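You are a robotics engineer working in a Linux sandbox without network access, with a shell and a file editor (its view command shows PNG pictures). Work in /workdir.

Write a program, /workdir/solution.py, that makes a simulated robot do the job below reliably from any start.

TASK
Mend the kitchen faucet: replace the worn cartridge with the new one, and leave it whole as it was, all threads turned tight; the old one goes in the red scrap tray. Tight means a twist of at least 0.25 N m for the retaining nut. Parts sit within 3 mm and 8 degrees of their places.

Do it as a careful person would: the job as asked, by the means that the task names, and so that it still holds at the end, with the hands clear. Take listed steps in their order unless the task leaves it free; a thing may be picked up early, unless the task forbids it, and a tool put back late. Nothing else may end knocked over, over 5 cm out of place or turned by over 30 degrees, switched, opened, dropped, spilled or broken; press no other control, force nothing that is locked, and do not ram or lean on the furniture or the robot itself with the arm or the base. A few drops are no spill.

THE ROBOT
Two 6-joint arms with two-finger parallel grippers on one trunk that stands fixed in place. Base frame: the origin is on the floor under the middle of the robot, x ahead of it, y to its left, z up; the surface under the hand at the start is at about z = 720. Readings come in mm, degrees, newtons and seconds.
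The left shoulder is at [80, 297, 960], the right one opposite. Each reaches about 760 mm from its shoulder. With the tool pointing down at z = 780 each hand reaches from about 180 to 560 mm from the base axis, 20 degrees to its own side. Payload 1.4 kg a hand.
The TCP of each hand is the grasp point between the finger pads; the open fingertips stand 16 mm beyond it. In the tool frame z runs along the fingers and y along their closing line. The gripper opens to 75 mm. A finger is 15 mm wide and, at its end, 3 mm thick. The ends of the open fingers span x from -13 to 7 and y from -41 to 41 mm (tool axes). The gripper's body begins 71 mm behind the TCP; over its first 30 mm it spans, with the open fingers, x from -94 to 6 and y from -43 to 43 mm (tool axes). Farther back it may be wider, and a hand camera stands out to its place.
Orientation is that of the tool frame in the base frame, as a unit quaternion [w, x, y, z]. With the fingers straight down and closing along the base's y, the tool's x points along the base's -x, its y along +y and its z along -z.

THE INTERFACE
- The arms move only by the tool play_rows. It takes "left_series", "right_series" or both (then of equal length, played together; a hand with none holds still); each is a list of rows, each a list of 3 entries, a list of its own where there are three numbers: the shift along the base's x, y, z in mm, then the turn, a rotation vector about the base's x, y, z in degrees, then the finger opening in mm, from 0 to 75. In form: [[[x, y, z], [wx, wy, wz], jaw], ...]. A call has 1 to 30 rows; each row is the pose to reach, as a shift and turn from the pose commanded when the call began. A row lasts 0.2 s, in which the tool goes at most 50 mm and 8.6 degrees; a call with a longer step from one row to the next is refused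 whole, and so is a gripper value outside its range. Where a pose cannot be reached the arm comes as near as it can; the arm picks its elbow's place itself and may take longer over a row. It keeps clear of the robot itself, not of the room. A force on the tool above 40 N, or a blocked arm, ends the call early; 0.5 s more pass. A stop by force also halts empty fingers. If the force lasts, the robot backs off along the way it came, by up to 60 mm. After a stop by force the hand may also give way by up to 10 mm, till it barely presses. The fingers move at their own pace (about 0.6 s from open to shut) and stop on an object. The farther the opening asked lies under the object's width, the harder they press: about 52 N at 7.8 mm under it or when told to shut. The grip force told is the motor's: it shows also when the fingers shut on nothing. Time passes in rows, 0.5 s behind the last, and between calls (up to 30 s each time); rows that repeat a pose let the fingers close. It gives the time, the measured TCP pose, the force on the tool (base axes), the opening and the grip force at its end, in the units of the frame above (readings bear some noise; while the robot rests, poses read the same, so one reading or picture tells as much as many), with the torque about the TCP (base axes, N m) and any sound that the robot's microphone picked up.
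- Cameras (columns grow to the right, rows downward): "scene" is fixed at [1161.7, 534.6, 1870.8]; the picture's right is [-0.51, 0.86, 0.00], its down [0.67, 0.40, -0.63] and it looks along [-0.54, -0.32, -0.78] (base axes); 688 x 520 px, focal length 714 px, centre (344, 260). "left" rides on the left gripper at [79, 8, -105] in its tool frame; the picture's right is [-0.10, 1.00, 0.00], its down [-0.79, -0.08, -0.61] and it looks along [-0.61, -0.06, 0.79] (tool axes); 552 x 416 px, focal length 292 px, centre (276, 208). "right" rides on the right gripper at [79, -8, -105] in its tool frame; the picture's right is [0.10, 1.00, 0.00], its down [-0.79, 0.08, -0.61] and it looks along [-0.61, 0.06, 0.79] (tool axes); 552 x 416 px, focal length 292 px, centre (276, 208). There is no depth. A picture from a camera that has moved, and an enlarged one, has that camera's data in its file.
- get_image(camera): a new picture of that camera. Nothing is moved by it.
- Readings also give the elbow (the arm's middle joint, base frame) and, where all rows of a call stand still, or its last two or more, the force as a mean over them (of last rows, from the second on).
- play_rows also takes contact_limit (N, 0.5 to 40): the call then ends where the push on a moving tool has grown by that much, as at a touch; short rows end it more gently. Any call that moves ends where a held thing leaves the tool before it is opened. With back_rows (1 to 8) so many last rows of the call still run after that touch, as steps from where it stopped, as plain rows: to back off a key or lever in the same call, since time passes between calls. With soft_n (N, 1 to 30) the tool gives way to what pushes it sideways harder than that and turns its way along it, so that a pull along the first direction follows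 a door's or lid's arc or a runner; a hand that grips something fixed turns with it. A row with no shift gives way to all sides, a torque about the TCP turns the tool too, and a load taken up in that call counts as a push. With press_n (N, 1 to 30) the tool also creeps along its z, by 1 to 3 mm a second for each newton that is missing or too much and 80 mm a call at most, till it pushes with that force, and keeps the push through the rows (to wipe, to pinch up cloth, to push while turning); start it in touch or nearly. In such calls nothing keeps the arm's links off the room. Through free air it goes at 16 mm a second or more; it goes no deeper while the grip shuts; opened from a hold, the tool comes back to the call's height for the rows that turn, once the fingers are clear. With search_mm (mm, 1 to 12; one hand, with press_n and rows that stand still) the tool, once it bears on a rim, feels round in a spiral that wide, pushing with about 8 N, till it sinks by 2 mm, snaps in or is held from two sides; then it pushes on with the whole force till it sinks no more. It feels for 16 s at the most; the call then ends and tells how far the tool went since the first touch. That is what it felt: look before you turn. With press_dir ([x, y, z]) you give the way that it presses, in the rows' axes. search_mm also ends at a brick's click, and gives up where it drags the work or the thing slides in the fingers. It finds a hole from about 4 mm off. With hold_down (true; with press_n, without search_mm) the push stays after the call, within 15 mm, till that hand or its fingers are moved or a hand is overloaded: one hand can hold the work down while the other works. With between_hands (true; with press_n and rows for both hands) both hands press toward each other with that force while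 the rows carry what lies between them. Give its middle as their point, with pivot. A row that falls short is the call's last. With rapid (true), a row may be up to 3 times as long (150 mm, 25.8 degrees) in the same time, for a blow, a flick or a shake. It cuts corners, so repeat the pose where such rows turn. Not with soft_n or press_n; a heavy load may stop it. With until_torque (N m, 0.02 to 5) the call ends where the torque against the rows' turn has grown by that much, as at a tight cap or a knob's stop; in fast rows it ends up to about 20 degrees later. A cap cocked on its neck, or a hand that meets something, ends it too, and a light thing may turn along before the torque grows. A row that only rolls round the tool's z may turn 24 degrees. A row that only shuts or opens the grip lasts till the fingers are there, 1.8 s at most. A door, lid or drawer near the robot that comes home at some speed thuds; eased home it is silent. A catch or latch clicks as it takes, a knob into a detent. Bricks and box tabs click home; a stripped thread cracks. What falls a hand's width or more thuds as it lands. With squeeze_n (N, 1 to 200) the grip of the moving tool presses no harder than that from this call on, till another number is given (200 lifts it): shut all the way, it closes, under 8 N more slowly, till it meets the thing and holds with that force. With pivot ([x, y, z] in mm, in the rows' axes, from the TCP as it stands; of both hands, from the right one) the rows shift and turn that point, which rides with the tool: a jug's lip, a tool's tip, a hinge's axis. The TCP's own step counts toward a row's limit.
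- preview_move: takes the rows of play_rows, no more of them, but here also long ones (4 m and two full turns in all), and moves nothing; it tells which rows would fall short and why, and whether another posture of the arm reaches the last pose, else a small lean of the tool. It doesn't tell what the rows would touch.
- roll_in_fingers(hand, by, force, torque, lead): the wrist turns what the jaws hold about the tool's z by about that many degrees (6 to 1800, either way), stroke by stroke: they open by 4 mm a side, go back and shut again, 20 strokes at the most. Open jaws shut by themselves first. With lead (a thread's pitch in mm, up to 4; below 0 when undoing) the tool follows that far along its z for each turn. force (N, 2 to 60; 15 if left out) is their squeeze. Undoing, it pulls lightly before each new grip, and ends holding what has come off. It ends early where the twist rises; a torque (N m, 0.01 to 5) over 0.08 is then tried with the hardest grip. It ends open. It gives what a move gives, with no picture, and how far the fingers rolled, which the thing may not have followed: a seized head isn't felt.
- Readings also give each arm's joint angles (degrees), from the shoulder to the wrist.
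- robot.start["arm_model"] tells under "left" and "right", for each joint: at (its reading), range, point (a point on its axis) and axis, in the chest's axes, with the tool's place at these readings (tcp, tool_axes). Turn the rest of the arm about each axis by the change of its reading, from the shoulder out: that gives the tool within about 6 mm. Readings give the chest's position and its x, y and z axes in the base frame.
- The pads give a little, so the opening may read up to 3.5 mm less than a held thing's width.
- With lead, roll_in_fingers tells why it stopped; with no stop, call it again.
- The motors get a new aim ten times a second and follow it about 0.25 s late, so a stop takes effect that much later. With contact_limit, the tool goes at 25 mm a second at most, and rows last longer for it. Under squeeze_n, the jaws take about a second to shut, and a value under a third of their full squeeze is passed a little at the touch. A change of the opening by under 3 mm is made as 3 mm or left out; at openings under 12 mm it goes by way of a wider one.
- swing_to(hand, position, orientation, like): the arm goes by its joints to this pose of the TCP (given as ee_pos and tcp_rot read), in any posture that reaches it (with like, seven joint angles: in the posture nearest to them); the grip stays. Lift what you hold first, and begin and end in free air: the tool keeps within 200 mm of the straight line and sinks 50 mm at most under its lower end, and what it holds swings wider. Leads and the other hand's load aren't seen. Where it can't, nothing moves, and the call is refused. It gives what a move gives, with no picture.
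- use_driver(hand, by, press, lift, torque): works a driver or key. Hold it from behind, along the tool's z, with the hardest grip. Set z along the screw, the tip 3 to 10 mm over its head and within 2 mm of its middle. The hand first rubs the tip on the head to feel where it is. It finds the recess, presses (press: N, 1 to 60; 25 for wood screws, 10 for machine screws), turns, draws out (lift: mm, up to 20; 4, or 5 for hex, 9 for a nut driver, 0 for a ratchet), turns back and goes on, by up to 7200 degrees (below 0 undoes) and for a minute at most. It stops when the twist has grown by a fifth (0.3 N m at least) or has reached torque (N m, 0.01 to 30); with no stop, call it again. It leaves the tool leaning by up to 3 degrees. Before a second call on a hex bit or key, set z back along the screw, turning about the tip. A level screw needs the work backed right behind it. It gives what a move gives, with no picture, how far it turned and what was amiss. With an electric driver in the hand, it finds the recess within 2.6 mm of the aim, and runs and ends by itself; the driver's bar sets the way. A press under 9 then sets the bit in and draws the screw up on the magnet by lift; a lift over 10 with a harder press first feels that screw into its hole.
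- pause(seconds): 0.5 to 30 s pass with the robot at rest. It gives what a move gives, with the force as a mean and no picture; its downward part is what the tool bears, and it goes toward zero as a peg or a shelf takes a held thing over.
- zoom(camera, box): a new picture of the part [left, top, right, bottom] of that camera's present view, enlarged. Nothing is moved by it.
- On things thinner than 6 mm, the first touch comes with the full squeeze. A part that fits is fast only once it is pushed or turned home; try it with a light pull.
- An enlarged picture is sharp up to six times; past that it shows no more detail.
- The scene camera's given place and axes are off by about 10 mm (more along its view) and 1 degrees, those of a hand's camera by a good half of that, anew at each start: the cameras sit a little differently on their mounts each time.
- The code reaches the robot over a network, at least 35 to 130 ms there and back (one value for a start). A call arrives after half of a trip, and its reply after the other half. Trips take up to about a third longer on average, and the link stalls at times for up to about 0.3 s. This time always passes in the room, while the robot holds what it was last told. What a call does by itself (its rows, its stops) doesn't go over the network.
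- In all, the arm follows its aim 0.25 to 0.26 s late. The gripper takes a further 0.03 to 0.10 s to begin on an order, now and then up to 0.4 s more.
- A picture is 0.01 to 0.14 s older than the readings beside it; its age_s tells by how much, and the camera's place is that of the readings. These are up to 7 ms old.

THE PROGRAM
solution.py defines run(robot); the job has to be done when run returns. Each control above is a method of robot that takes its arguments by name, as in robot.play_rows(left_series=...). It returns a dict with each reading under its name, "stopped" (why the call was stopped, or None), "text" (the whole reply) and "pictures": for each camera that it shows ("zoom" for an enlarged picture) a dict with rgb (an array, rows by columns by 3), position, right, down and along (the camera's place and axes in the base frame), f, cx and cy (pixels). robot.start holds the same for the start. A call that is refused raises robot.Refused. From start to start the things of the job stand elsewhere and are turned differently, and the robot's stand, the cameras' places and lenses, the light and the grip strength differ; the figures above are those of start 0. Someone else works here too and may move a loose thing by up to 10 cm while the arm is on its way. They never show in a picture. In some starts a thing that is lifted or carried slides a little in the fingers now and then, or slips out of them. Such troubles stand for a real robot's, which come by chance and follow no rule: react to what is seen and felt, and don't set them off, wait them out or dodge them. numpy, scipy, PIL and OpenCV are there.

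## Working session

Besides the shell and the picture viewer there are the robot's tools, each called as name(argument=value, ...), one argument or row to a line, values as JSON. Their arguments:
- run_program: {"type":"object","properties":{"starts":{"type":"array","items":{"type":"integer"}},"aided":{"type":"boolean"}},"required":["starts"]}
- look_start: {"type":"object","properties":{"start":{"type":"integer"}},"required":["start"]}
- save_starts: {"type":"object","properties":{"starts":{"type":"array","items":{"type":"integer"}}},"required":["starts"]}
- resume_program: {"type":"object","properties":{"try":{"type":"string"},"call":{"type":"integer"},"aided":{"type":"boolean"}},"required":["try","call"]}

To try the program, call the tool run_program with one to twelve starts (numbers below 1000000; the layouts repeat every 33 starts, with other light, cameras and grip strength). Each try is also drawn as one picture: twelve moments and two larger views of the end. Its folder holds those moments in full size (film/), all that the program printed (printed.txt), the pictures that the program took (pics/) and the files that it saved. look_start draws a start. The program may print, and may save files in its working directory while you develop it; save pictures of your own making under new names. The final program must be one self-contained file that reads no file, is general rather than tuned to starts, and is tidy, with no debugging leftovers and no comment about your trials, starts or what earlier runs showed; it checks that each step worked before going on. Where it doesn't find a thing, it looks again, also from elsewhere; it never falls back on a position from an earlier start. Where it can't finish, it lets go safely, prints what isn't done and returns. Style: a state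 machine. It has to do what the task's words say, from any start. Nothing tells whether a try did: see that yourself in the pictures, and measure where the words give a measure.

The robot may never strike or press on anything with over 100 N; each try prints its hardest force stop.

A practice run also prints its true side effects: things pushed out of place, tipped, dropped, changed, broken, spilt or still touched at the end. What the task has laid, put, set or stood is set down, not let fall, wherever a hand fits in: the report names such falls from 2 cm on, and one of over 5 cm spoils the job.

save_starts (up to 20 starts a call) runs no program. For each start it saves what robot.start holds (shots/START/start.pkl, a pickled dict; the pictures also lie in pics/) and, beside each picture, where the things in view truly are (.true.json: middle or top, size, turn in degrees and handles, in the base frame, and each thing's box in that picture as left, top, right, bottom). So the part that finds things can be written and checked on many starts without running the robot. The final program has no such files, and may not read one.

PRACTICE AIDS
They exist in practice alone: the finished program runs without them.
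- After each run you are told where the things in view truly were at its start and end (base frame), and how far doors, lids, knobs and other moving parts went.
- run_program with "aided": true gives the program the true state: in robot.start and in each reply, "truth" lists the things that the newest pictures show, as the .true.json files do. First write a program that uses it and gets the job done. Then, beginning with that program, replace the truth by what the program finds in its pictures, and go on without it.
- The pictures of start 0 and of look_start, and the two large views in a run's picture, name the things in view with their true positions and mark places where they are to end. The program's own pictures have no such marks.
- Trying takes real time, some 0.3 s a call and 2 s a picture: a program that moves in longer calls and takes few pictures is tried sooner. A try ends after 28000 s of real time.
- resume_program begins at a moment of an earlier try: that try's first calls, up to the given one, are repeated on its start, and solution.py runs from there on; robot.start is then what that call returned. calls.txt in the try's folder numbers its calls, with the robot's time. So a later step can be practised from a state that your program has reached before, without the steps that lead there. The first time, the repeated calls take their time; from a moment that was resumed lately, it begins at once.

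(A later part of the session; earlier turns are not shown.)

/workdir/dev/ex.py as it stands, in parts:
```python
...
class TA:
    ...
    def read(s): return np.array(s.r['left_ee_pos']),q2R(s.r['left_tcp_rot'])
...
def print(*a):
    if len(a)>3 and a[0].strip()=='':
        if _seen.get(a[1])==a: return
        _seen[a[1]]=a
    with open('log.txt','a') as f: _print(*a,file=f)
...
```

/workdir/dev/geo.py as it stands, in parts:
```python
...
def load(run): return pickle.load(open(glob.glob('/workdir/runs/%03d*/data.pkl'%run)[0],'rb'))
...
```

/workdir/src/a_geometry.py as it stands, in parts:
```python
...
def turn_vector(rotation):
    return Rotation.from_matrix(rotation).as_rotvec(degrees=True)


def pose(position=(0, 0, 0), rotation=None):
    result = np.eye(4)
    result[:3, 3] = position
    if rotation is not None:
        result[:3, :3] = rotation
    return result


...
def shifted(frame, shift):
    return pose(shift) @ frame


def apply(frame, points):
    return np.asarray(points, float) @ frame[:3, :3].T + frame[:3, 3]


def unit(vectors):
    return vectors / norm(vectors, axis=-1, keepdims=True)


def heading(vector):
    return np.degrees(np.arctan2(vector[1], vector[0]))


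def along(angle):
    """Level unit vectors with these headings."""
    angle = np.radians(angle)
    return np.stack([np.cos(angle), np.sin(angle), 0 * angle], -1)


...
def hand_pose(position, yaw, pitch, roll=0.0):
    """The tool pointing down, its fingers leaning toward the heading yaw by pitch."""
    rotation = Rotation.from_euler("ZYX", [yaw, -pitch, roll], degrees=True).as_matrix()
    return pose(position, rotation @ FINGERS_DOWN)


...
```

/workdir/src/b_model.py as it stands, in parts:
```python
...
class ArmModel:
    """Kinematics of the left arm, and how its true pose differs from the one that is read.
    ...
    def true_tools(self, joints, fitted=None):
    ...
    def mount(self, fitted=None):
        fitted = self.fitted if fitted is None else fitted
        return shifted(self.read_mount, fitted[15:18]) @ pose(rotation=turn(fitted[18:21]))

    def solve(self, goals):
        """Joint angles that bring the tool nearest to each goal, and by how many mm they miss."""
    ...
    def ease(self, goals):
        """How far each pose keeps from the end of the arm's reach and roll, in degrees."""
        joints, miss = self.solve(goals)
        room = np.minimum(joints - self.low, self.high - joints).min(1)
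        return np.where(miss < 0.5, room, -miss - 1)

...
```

View /workdir/tmp/m.png

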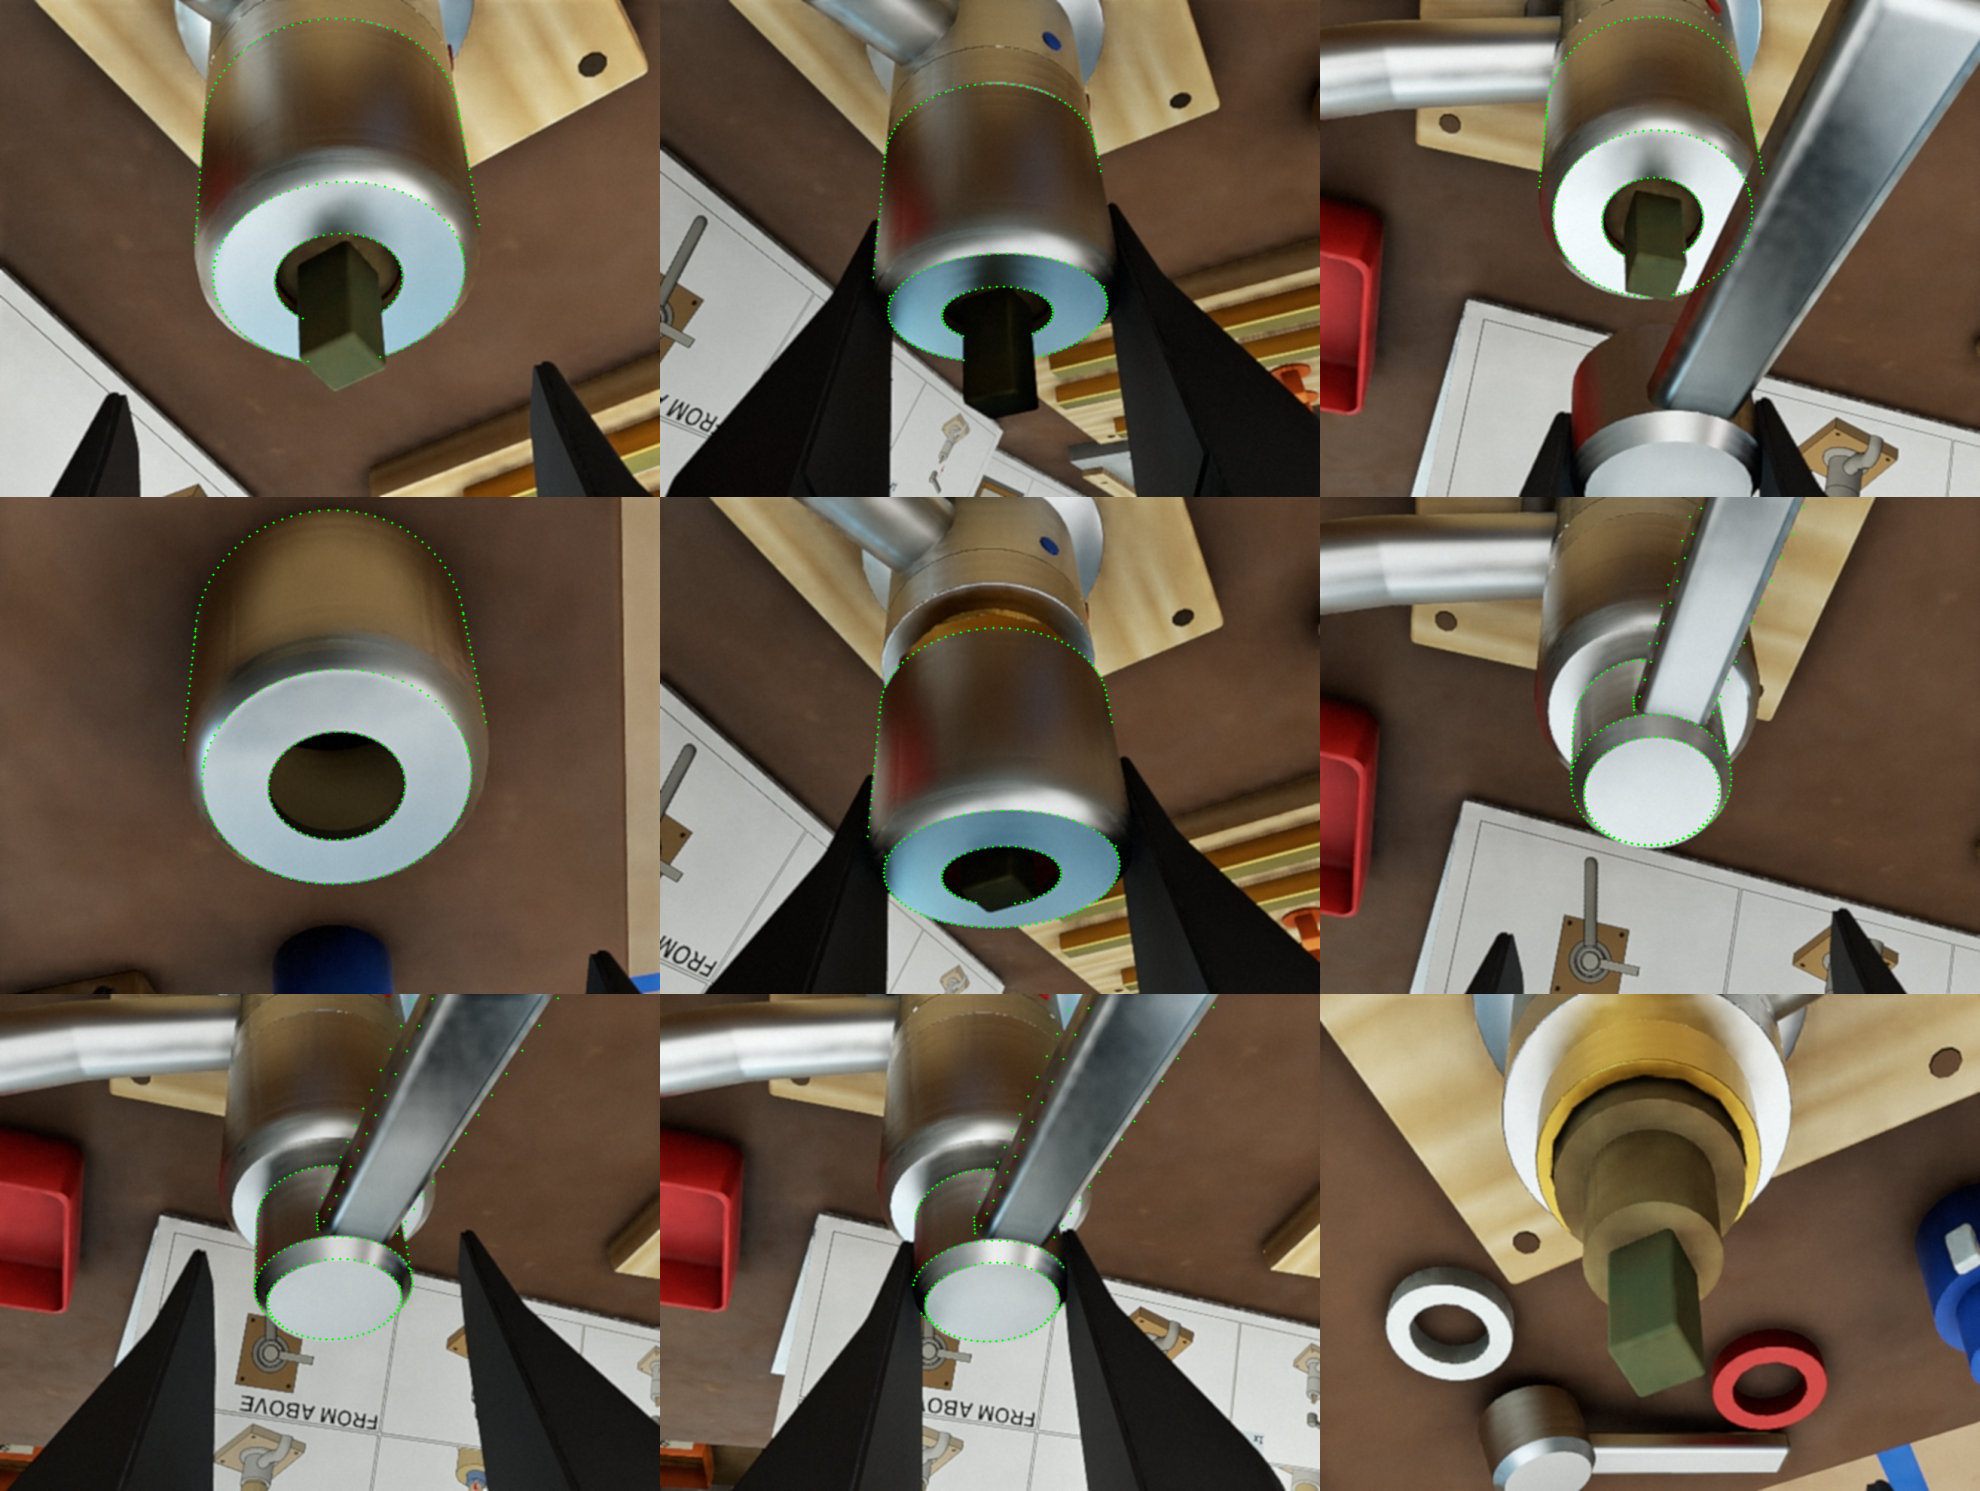

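```bash
cd /workdir; cat > tmp/c1.py <<'E'
exec(open('/workdir/dev/dims.py').read())
m=ArmModel(pickle.load(open('shots/0/start.pkl','rb')))
def viewpose(yaw,pitch,dist,side=0):
    b=heading(-m.shoulder)
    for back in np.arange(0,150,10):
        T=hand_pose([0,0,0],b+yaw,pitch); C=T@m.mount()
        ray=C[:3,:3]@unit(np.array([0,-.2,1]))
        p=np.array([0,0,50])-ray*dist-C[:3,3]+along(b+yaw+90)*side-along(b)*back
        p[2]=max(p[2],190); T=shifted(T,p)
        if m.ease([T])[0]>6:
            s=apply(inv(T@m.mount()),np.array([[0,0,18],[0,0,120.]])); u=s[:,:2]/s[:,2:]
            return T if abs(u[0,0])<.7 and u[0,1]>-.6 and u[0,1]<.05 else None
def six(A,B): return np.r_[A[:3,3]-B[:3,3],turn_vector(A[:3,:3]@B[:3,:3].T)]
def info(T):
    q=m.solve([T])[0]; f=lambda q,x: m.true_tools(q,x)[0]@m.mount(x); C=f(q,m.fitted)
    g=lambda q,x: six(C@inv(f(q,x))@pose([0,0,50]),pose([0,0,50]))
    Jx=np.array([g(q,m.fitted+.01*e)/.01 for e in np.eye(21)]).T; Jq=np.array([g(q+.1*e,m.fitted) for e in np.eye(6)]).T
    S=Jq@Jq.T+np.diag([.15]*3+[.07]*3)**2
    return Jx.T@inv(S)@Jx
def outJ():
    f=lambda x: six(m.mount()@inv(m.mount(x)),np.eye(4))
    A=np.array([f(m.fitted+.01*e)/.01 for e in np.eye(21)]).T
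    L=[A]
    for T in (hand_pose([0,0,110],-20,22),hand_pose([-100,130,25],0,16),hand_pose([120,-120,70],-30,40)):
        q=m.solve([T])[0]; L.append(np.array([six(m.true_tools(q,m.fitted+.01*e)[0],m.true_tools(q)[0])/.01 for e in np.eye(21)]).T)
    return L
for F in ((480,120),(530,70),(430,220)):
    m.fitted[:2]=F; O=outJ(); C={}
    for yaw in (-105,-70,-35,0,35,70,105):
        for pitch in (-15,0,15,30,45,55):
            for dist in (240,320,400):
                for side in (-80,0,80):
                    T=viewpose(yaw,pitch,dist,side)
                    if T is not None: C[yaw,pitch,dist,side]=(info(T),T)
    H=np.diag(m.SPREAD**-2.)
    cost=lambda H:sum(np.trace(o[:3]@inv(H)@o[:3].T)*w for o,w in zip(O,(1,.5,.1,.05)))
    print(F,len(C))
    for i in range(10):
        k=min(C,key=lambda k:cost(H+C[k][0])); H=H+C[k][0]
        print(k,C[k][1][:3,3].round(),*[np.sqrt(np.diag(o@inv(H)@o.T))[:n] for o,n in zip(O,(6,3,3,3))]); del C[k]
E
python3 tmp/c1.py
```

```text
(480, 120) 182
(-70, 15, 240, 0) [  5.  54. 190.] [5.07 5.12 4.95 0.49 0.49 0.49] [5.85 5.42 5.08] [8.16 5.54 7.42] [8.46 6.82 9.95]
(70, 45, 240, 80) [-127.  -14.  190.] [2.66 1.1  4.25 0.41 0.1  0.48] [1.73 1.97 4.75] [4.57 2.23 5.54] [2.89 3.09 5.65]
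(70, 0, 240, -80) [-26. -45. 190.] [0.64 0.56 1.33 0.13 0.08 0.48] [1.18 0.82 1.5 ] [3.37 1.62 2.39] [2.09 1.44 2.78]
(0, 55, 400, 0) [-239.  113.  190.] [0.57 0.5  0.88 0.08 0.08 0.47] [0.82 0.72 1.  ] [2.6  0.66 1.92] [1.12 0.97 1.42]
(-35, 55, 400, -80) [-199.  187.  190.] [0.55 0.46 0.7  0.07 0.07 0.47] [0.6  0.6  0.86] [1.86 0.58 1.19] [0.87 0.77 1.3 ]
(-35, -15, 240, -80) [-165.   -0.  190.] [0.41 0.45 0.55 0.06 0.06 0.47] [0.55 0.55 0.65] [1.74 0.54 1.  ] [0.79 0.7  1.2 ]
(35, 55, 320, 0) [-182.  -32.  190.] [0.41 0.43 0.49 0.06 0.06 0.47] [0.45 0.52 0.62] [1.59 0.52 0.93] [0.71 0.65 1.17]
(105, -15, 240, -80) [ 40.   8. 190.] [0.34 0.42 0.45 0.05 0.05 0.47] [0.42 0.51 0.55] [1.58 0.5  0.88] [0.63 0.63 1.  ]
(-105, -15, 240, 80) [ 26. -38. 190.] [0.28 0.41 0.43 0.04 0.04 0.47] [0.41 0.48 0.52] [1.55 0.49 0.85] [0.6  0.58 0.9 ]
(-35, 55, 400, 0) [-131.  229.  190.] [0.28 0.41 0.4  0.04 0.04 0.47] [0.39 0.47 0.5 ] [1.39 0.48 0.79] [0.58 0.56 0.9 ]
(530, 70) 170
(105, -15, 240, 0) [-20.  12. 190.] [5.07 5.13 4.95 0.49 0.48 0.49] [5.85 5.62 5.16] [7.64 5.46 7.28] [9.76 6.5  7.85]
(-35, 45, 240, 80) [ 25. 125. 190.] [1.55 1.55 4.66 0.27 0.17 0.48] [1.53 2.84 4.36] [4.53 3.03 5.13] [3.49 3.22 5.09]
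(35, 55, 320, 80) [-196.   56.  190.] [0.81 0.83 1.38 0.15 0.09 0.47] [0.92 0.81 1.68] [2.51 1.53 1.55] [2.03 0.97 2.35]
(-70, -15, 240, 0) [-106.   50.  190.] [0.46 0.48 0.69 0.07 0.06 0.47] [0.53 0.65 0.99] [1.98 0.77 1.37] [0.87 0.77 1.47]
(-35, 55, 400, -80) [-190.  197.  190.] [0.44 0.46 0.6  0.06 0.06 0.47] [0.5  0.61 0.92] [1.72 0.7  1.23] [0.76 0.69 1.29]
(70, -15, 240, 80) [-109.   88.  190.] [0.37 0.44 0.53 0.06 0.05 0.47] [0.48 0.59 0.82] [1.59 0.66 1.16] [0.73 0.67 1.19]
(0, 55, 400, 0) [-233.  124.  190.] [0.36 0.44 0.49 0.06 0.05 0.47] [0.43 0.57 0.72] [1.41 0.62 1.03] [0.67 0.65 1.  ]
(-105, -15, 240, 0) [-27.   9. 190.] [0.32 0.42 0.46 0.05 0.05 0.47] [0.4  0.53 0.66] [1.4  0.6  1.01] [0.61 0.59 0.91]
(35, 55, 400, 0) [-262.  -32.  190.] [0.31 0.41 0.43 0.04 0.04 0.47] [0.39 0.5  0.64] [1.28 0.57 0.94] [0.6  0.55 0.9 ]
(105, -15, 240, -80) [-13.  32. 190.] [0.28 0.41 0.41 0.04 0.04 0.47] [0.37 0.49 0.6 ] [1.28 0.56 0.93] [0.55 0.54 0.83]
(430, 220) 183
(105, 0, 240, 0) [ -1. -27. 190.] [5.08 5.13 4.92 0.49 0.48 0.49] [5.84 5.27 5.15] [8.2  6.05 6.73] [8.38 6.65 9.2 ]
(-35, 30, 240, 0) [-51.  59. 190.] [1.39 0.97 4.7  0.31 0.14 0.48] [1.83 1.82 4.83] [5.6  2.22 5.99] [3.4  3.97 5.4 ]
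(-105, -15, 320, 80) [ 63. -24. 242.] [0.44 0.55 1.36 0.08 0.09 0.48] [1.28 0.66 1.61] [4.77 1.04 2.59] [1.45 1.04 2.17]
(-35, 55, 320, 0) [-121.  140.  190.] [0.42 0.49 1.   0.07 0.07 0.47] [0.86 0.59 1.04] [3.42 0.79 1.72] [1.04 0.76 1.65]
(0, 55, 320, 0) [-179.   45.  190.] [0.41 0.47 0.78 0.07 0.07 0.47] [0.74 0.55 0.89] [2.42 0.71 1.26] [0.91 0.7  1.1 ]
(0, -15, 240, -80) [-92. -60. 190.] [0.32 0.46 0.58 0.06 0.06 0.47] [0.66 0.51 0.69] [2.28 0.69 1.12] [0.79 0.63 0.86]
(35, 55, 320, 0) [-173.  -66.  190.] [0.31 0.43 0.49 0.05 0.05 0.47] [0.55 0.48 0.6 ] [1.96 0.63 0.94] [0.66 0.58 0.84]
(35, 45, 400, 80) [-264.  -14.  190.] [0.3  0.43 0.47 0.05 0.05 0.47] [0.52 0.47 0.55] [1.76 0.59 0.82] [0.63 0.56 0.81]
(0, -15, 240, 80) [-58.  97. 190.] [0.28 0.42 0.41 0.04 0.05 0.47] [0.49 0.45 0.49] [1.71 0.58 0.79] [0.59 0.54 0.73]
(-35, 55, 320, 80) [-63. 194. 190.] [0.27 0.42 0.39 0.04 0.05 0.47] [0.46 0.44 0.47] [1.62 0.56 0.77] [0.57 0.52 0.71]
```

```bash
cd /workdir; ls; ls src dev tmp runs | head -120; wc -l src/*.py dev/*.py
```

```text
dev
pics
runs
shots
solution.py
src
start0
tmp
dev:
__pycache__
ba.py
base0.py
calib_try.py
dims.py
ex.py
geo.py
hooks.py
kin.py
last.sh
mont.py
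vis0.py

runs:
001_start0
003_start0
004_start0
005_start0
006_start0
007_start0
008_start0
009_start0
010_start0
011_start0
012_start0
013_start0
014_start0
015_start0
016_start0
016_start11
016_start14
016_start3
017_start0

src:
a_geometry.py
b_model.py
c_arm.py
d_view.py
e_track.py

tmp:
P0.pkl
a.png
all_left.png
all_right.png
all_scene.png
c1.py
d1.py
d2.py
g.py
g1.py
g2.py
g3.py
g4.py
g5.py
g6.py
g7.py
g8.py
k.py
l1.py
m.png
m.py
m2.png
t1.py
v0.pkl
v1.pkl
  101 src/a_geometry.py
  122 src/b_model.py
  112 src/c_arm.py
  109 src/d_view.py
  133 src/e_track.py
  121 dev/ba.py
   36 dev/base0.py
   33 dev/calib_try.py
   37 dev/dims.py
   82 dev/ex.py
   18 dev/geo.py
   61 dev/hooks.py
   23 dev/kin.py
   13 dev/mont.py
   23 dev/vis0.py
 1024 total
```

```bash
cd /workdir; cat src/a_geometry.py src/b_model.py src/c_arm.py
```

```text
"""Replaces the worn cartridge of the kitchen faucet, with the left arm and its camera.

Places are given in the faucet's frame: the origin lies on the table under the faucet's axis,
and the axes are those of the robot's base. Units are mm, degrees, N and N m.
A pose is a 4 x 4 matrix; a part's own frame has its origin in the middle of its underside.
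"""
import cv2
import numpy as np
from numpy.linalg import inv, norm
from scipy import ndimage
from scipy.optimize import least_squares
from scipy.spatial.transform import Rotation

UP = np.array([0.0, 0.0, 1.0])
FINGERS_DOWN = np.diag([-1.0, 1.0, -1.0])
FINGERTIP = 16.0
WIDE_OPEN = 75.0
BOARD_TOP = 18.0
BOARD_HOLES = np.array([[x, y, BOARD_TOP] for x in (-58, 58) for y in (-48, 48)])


class Trouble(Exception):
    """A step did not work."""


class Slipped(Trouble):
    """The held part has left the fingers."""


# ---------------------------------------------------------------- geometry

def turn(vector):
    return Rotation.from_rotvec(vector, degrees=True).as_matrix()


def turn_vector(rotation):
    return Rotation.from_matrix(rotation).as_rotvec(degrees=True)


def pose(position=(0, 0, 0), rotation=None):
    result = np.eye(4)
    result[:3, 3] = position
    if rotation is not None:
        result[:3, :3] = rotation
    return result


def upright(position, yaw=0.0):
    return pose(position, turn([0, 0, yaw]))


def shifted(frame, shift):
    return pose(shift) @ frame


def apply(frame, points):
    return np.asarray(points, float) @ frame[:3, :3].T + frame[:3, 3]


def unit(vectors):
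    return vectors / norm(vectors, axis=-1, keepdims=True)


def heading(vector):
    return np.degrees(np.arctan2(vector[1], vector[0]))


def along(angle):
    """Level unit vectors with these headings."""
    angle = np.radians(angle)
    return np.stack([np.cos(angle), np.sin(angle), 0 * angle], -1)


def wrapped(angle, period=360.0):
    return (angle + period / 2) % period - period / 2


def tilt_of(frame):
    return np.degrees(np.arccos(np.clip(frame[2, 2], -1, 1)))


def hand_pose(position, yaw, pitch, roll=0.0):
    """The tool pointing down, its fingers leaning toward the heading yaw by pitch."""
    rotation = Rotation.from_euler("ZYX", [yaw, -pitch, roll], degrees=True).as_matrix()
    return pose(position, rotation @ FINGERS_DOWN)


def hand_angles(tool):
    return Rotation.from_matrix(tool[:3, :3] @ FINGERS_DOWN).as_euler("ZYX", degrees=True) * [1, -1, 1]


def tool_reading(reply, side="left"):
    w, x, y, z = reply[side + "_tcp_rot"]
    return pose(reply[side + "_ee_pos"], Rotation.from_quat([x, y, z, w]).as_matrix())


def camera_reading(picture):
    axes = np.array([picture["right"], picture["down"], picture["along"]], float).T
    return pose(picture["position"], Rotation.from_matrix(axes).as_matrix())


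# ---------------------------------------------------------------- the arm's model

class ArmModel:
    """Kinematics of the left arm, and how its true pose differs from the one that is read.

    The unknowns are the faucet's place, each joint's offset and its sag under gravity, and the
    camera's seat on the hand. They are fitted to sightings of the holes in the faucet's board.
    """

    JOINTS = [0, 1, 3, 4, 5, 6]
    MASSES = np.array([0, 0, 1.25, 0.95, 0.4, 0.45, 0.25])
    SPREAD = np.r_[300, 300, 20, [2.0] * 6, [0.3] * 6, [5.0] * 3, [0.5] * 3]
    BACKLASH = 0.1
    LEAST_ELBOW = 21.0

    def __init__(self, start):
        model = start["arm_model"]["left"]
        chest = np.array(start["chest position"])
        self.zero = np.array(model["at"])[self.JOINTS]
        self.points = np.array(model["point"])[self.JOINTS] + chest
        self.axes = unit(np.array(model["axis"], float)[self.JOINTS])
        self.cross = np.cross(np.eye(3), self.axes[:, None])
        self.tool = pose(np.array(model["tcp"]) + chest,
                         Rotation.from_matrix(np.array(model["tool_axes"]).T).as_matrix())
        self.low, self.high = (np.array(model["range"], float)[self.JOINTS] + [2, -2]).T
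        self.low[2] = self.LEAST_ELBOW
        self.read_mount = inv(tool_reading(start)) @ camera_reading(start["pictures"]["left"])
        self.guess = np.r_[0, 0, 720, np.zeros(18)]
        self.fitted = self.guess.copy()
        self.sightings = []

    @property
    def shoulder(self):
        return self.points[0] - self.fitted[:3]

    def chain(self, joints):
        """Tool poses, joint points and joint axes for rows of joint angles, in the base frame."""
        angles = np.radians(joints - self.zero)[:, :, None, None]
        turns = np.eye(3) + np.sin(angles) * self.cross + (1 - np.cos(angles)) * (self.cross @ self.cross)
        link = np.tile(np.eye(4), (len(joints), 1, 1))
        step, points, axes = link.copy(), [], []
        for i, (point, axis) in enumerate(zip(self.points, self.axes)):
            points.append(link[:, :3, :3] @ point + link[:, :3, 3])
            axes.append(link[:, :3, :3] @ axis)
            step[:, :3, :3], step[:, :3, 3] = turns[:, i], point - turns[:, i] @ point
            link = link @ step
        return link @ self.tool, np.stack(points, 1), np.stack(axes, 1)

    def true_tools(self, joints, fitted=None):
        fitted = self.fitted if fitted is None else fitted
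        tools, points, axes = self.chain(joints)
        lumps = np.concatenate([points, tools[:, None, :3, 3]], 1)
        masses = np.triu(np.tile(self.MASSES, (6, 1)), 1)
        moments = masses @ lumps - masses.sum(1)[:, None] * points
        torques = (axes * np.cross(moments, -9.81e-3 * UP)).sum(2)
        return pose(-fitted[:3]) @ self.chain(joints + fitted[3:9] + fitted[9:15] * torques)[0]

    def corrected(self, joints, reading):
        """The true tool pose that goes with a read one."""
        return (self.true_tools(joints[None]) @ inv(self.chain(joints[None])[0]))[0] @ reading

    def mount(self, fitted=None):
        fitted = self.fitted if fitted is None else fitted
        return shifted(self.read_mount, fitted[15:18]) @ pose(rotation=turn(fitted[18:21]))

    def solve(self, goals):
        """Joint angles that bring the tool nearest to each goal, and by how many mm they miss."""
        goals = np.asarray(goals)
        bearing = heading((goals[:, :3, 3] - self.shoulder).T)
        joints = np.tile([0.0, 40, 90, 30, 90, 0], (len(goals), 1))
        joints[:, 0] = -bearing
        joints[:, 5] = wrapped(heading(-goals[:, :3, 1].T) + 90 - bearing)
        for _ in range(40):
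            joints = np.clip(joints, self.low, self.high)
            tools = self.true_tools(joints)
            twist = np.radians(turn_vector(goals[:, :3, :3] @ tools[:, :3, :3].transpose(0, 2, 1)))
            error = np.c_[goals[:, :3, 3] - tools[:, :3, 3], 200 * twist]
            read, points, axes = self.chain(joints)
            slopes = np.concatenate([np.cross(axes, read[:, None, :3, 3] - points), 200 * axes], 2)
            pull = (slopes @ error[..., None])[..., 0]
            slopes[(joints <= self.low) & (pull < 0) | (joints >= self.high) & (pull > 0)] = 0
            normal = slopes @ slopes.transpose(0, 2, 1) + np.eye(6)
            step = np.degrees(np.linalg.solve(normal, slopes @ error[..., None]))[..., 0]
            if abs(step).max() < 0.002:
                break
            joints += step / np.maximum(1, abs(step).max(1, keepdims=True) / 20)
        return np.clip(joints, self.low, self.high), norm(error, axis=1)

    def ease(self, goals):
        """How far each pose keeps from the end of the arm's reach and roll, in degrees."""
        joints, miss = self.solve(goals)
        room = np.minimum(joints - self.low, self.high - joints).min(1)
        return np.where(miss < 0.5, room, -miss - 1)

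    def add_sighting(self, view, holes, pixels):
        """Fits the unknowns anew, with the board's holes as seen in one more picture."""
        bearings = (pixels - view.centre) / view.focal
        offset = inv(self.chain(view.joints[None])[0][0]) @ view.reading

        def misses(tool, fitted):
            seen = apply(inv(tool @ offset @ self.mount(fitted)), BOARD_HOLES[holes])
            return (seen[:, :2] / seen[:, 2:] - bearings).ravel()

        if not self.sightings:
            self.guess[:2] = self.fitted[:2] = self.fitted[:2] + np.mean(
                view.on_plane(pixels, BOARD_TOP) - BOARD_HOLES[holes], 0)[:2]
        loose = view.joints + np.r_[np.zeros((1, 6)), self.BACKLASH * np.eye(6)]
        spread = np.array([misses(tool, self.fitted) for tool in self.true_tools(loose)])
        spread = spread[1:] - spread[0]
        whiten = inv(np.linalg.cholesky(spread.T @ spread + 4e-4 ** 2 * np.eye(bearings.size)))
        self.sightings.append((view.joints, lambda tool, fitted: whiten @ misses(tool, fitted)))

        def residuals(fitted):
            tools = self.true_tools(np.array([joints for joints, _ in self.sightings]), fitted)
            seen = [miss(tool, fitted) for tool, (_, miss) in zip(tools, self.sightings)]
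            return np.concatenate(seen + [(fitted - self.guess) / self.SPREAD])

        rough = least_squares(residuals, self.fitted, x_scale=self.SPREAD, max_nfev=15)
        self.fitted = least_squares(residuals, rough.x, x_scale=self.SPREAD, max_nfev=15,
                                    loss="soft_l1", f_scale=3).x


# ---------------------------------------------------------------- moving the arm

class Arm:
    """Moves the left hand to true poses in the faucet's frame and takes its pictures."""

    def __init__(self, robot):
        self.robot = robot
        self.model = ArmModel(robot.start)
        self.reply = robot.start
        self.command = tool_reading(self.reply)
        self.opening = WIDE_OPEN
        self.holding = False

    @property
    def joints(self):
        return np.array(self.reply["left_joint angles"])[ArmModel.JOINTS]

    @property
    def tool(self):
        return self.model.corrected(self.joints, tool_reading(self.reply))

    @property
    def aim(self):
        """The true pose that is commanded now; the soft arm rests a little off it."""
        return self.model.corrected(self.joints, self.command)

    @property
    def gap(self):
        return self.reply["left_finger_gap"]

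    @property
    def force(self):
        return np.array(self.reply["left_ft_force"])

    def play(self, poses, **options):
        """Plays read poses as rows. Returns whether they ran to their end."""
        for first in range(0, len(poses), 30):
            start, part = self.command, poses[first:first + 30]
            rows = [[(goal[:3, 3] - start[:3, 3]).tolist(),
                     turn_vector(goal[:3, :3] @ start[:3, :3].T).tolist(), float(self.opening)] for goal in part]
            self.reply = self.robot.play_rows(left_series=rows, **options)
            self.command = part[-1]
            short = "out of reach" in self.reply["text"]
            if short or self.reply["stopped"] or "press_n" in options:
                self.command = tool_reading(self.reply)
            if self.holding and self.gap < self.holding:
                self.holding = False
                raise Slipped("a part slipped out of the fingers")
            if short:
                raise Trouble("the arm cannot get where it should")
            if self.reply["stopped"]:
                return False
        return True

    def follow(self, goals, **options):
        """Goes through true poses, one a row."""
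        joints, miss = self.model.solve(goals)
        if miss[-1] > 3:
            raise Trouble("a place is out of reach")
        poses, last = [], self.command
        for goal in self.model.chain(joints)[0]:
            shift, twist = goal[:3, 3] - last[:3, 3], turn_vector(goal[:3, :3] @ last[:3, :3].T)
            count = int(max(norm(shift) / 49, norm(twist) / 8.5)) + 1
            poses += [pose(last[:3, 3] + shift * share, turn(twist * share) @ last[:3, :3])
                      for share in np.arange(1, count + 1) / count]
            last = goal
        return self.play(poses + [last], **options)

    def move(self, *goals, step=35.0, **options):
        """Goes straight to each goal in turn, by at most step mm a row."""
        rows, last = [], self.aim
        for goal in goals:
            shift, angles = goal[:3, 3] - last[:3, 3], hand_angles(last)
            change = hand_angles(goal) - angles
            count = int(max(norm(shift) / step, norm(change) / 7.5)) + 1
            rows += [hand_pose(last[:3, 3] + shift * share, *(angles + change * share))
                     for share in np.arange(1, count + 1) / count]
            last = goal
        return self.follow(rows, **options)

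    def travel(self, goal, height):
        """Goes to a goal by way of a height that is clear of everything."""
        here = self.aim
        over = [shifted(end, UP * max(0.0, height - end[2, 3])) for end in (here, goal)]
        if not self.move(*over, goal):
            raise Trouble("the hand met something on its way")

    def nudge(self, shift, **options):
        return self.move(shifted(self.aim, shift), **options)

    def grip(self, opening):
        self.opening, self.holding = min(opening, WIDE_OPEN), False
        self.play([self.command] * 4)

    def look(self, around=None, radius=45.0):
        """A picture from the hand; with points given, enlarged to show radius mm around them."""
        if around is None:
            picture = self.robot.get_image(camera="left")["pictures"]["left"]
        else:
            whole = self.robot.start["pictures"]["left"]
            size = np.array(whole["rgb"].shape[1::-1])
            seen = apply(inv(self.tool @ self.model.mount()), np.atleast_2d(around))
            pixels = seen[:, :2] / seen[:, 2:] * whole["f"] + [whole["cx"], whole["cy"]]
            margin = radius * whole["f"] / seen[:, 2:]
            low, high = (pixels - margin).min(0), (pixels + margin).max(0)
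            extent = size * np.clip(((high - low) / size).max(), 1 / 6, 1)
            corner = np.clip((low + high - extent) / 2, 0, size - extent)
            box = np.r_[corner, corner + extent].astype(int).tolist()
            picture = self.robot.zoom(camera="left", box=box)["pictures"]["zoom"]
        return View(picture, self.model, self.joints, self.gap)
```

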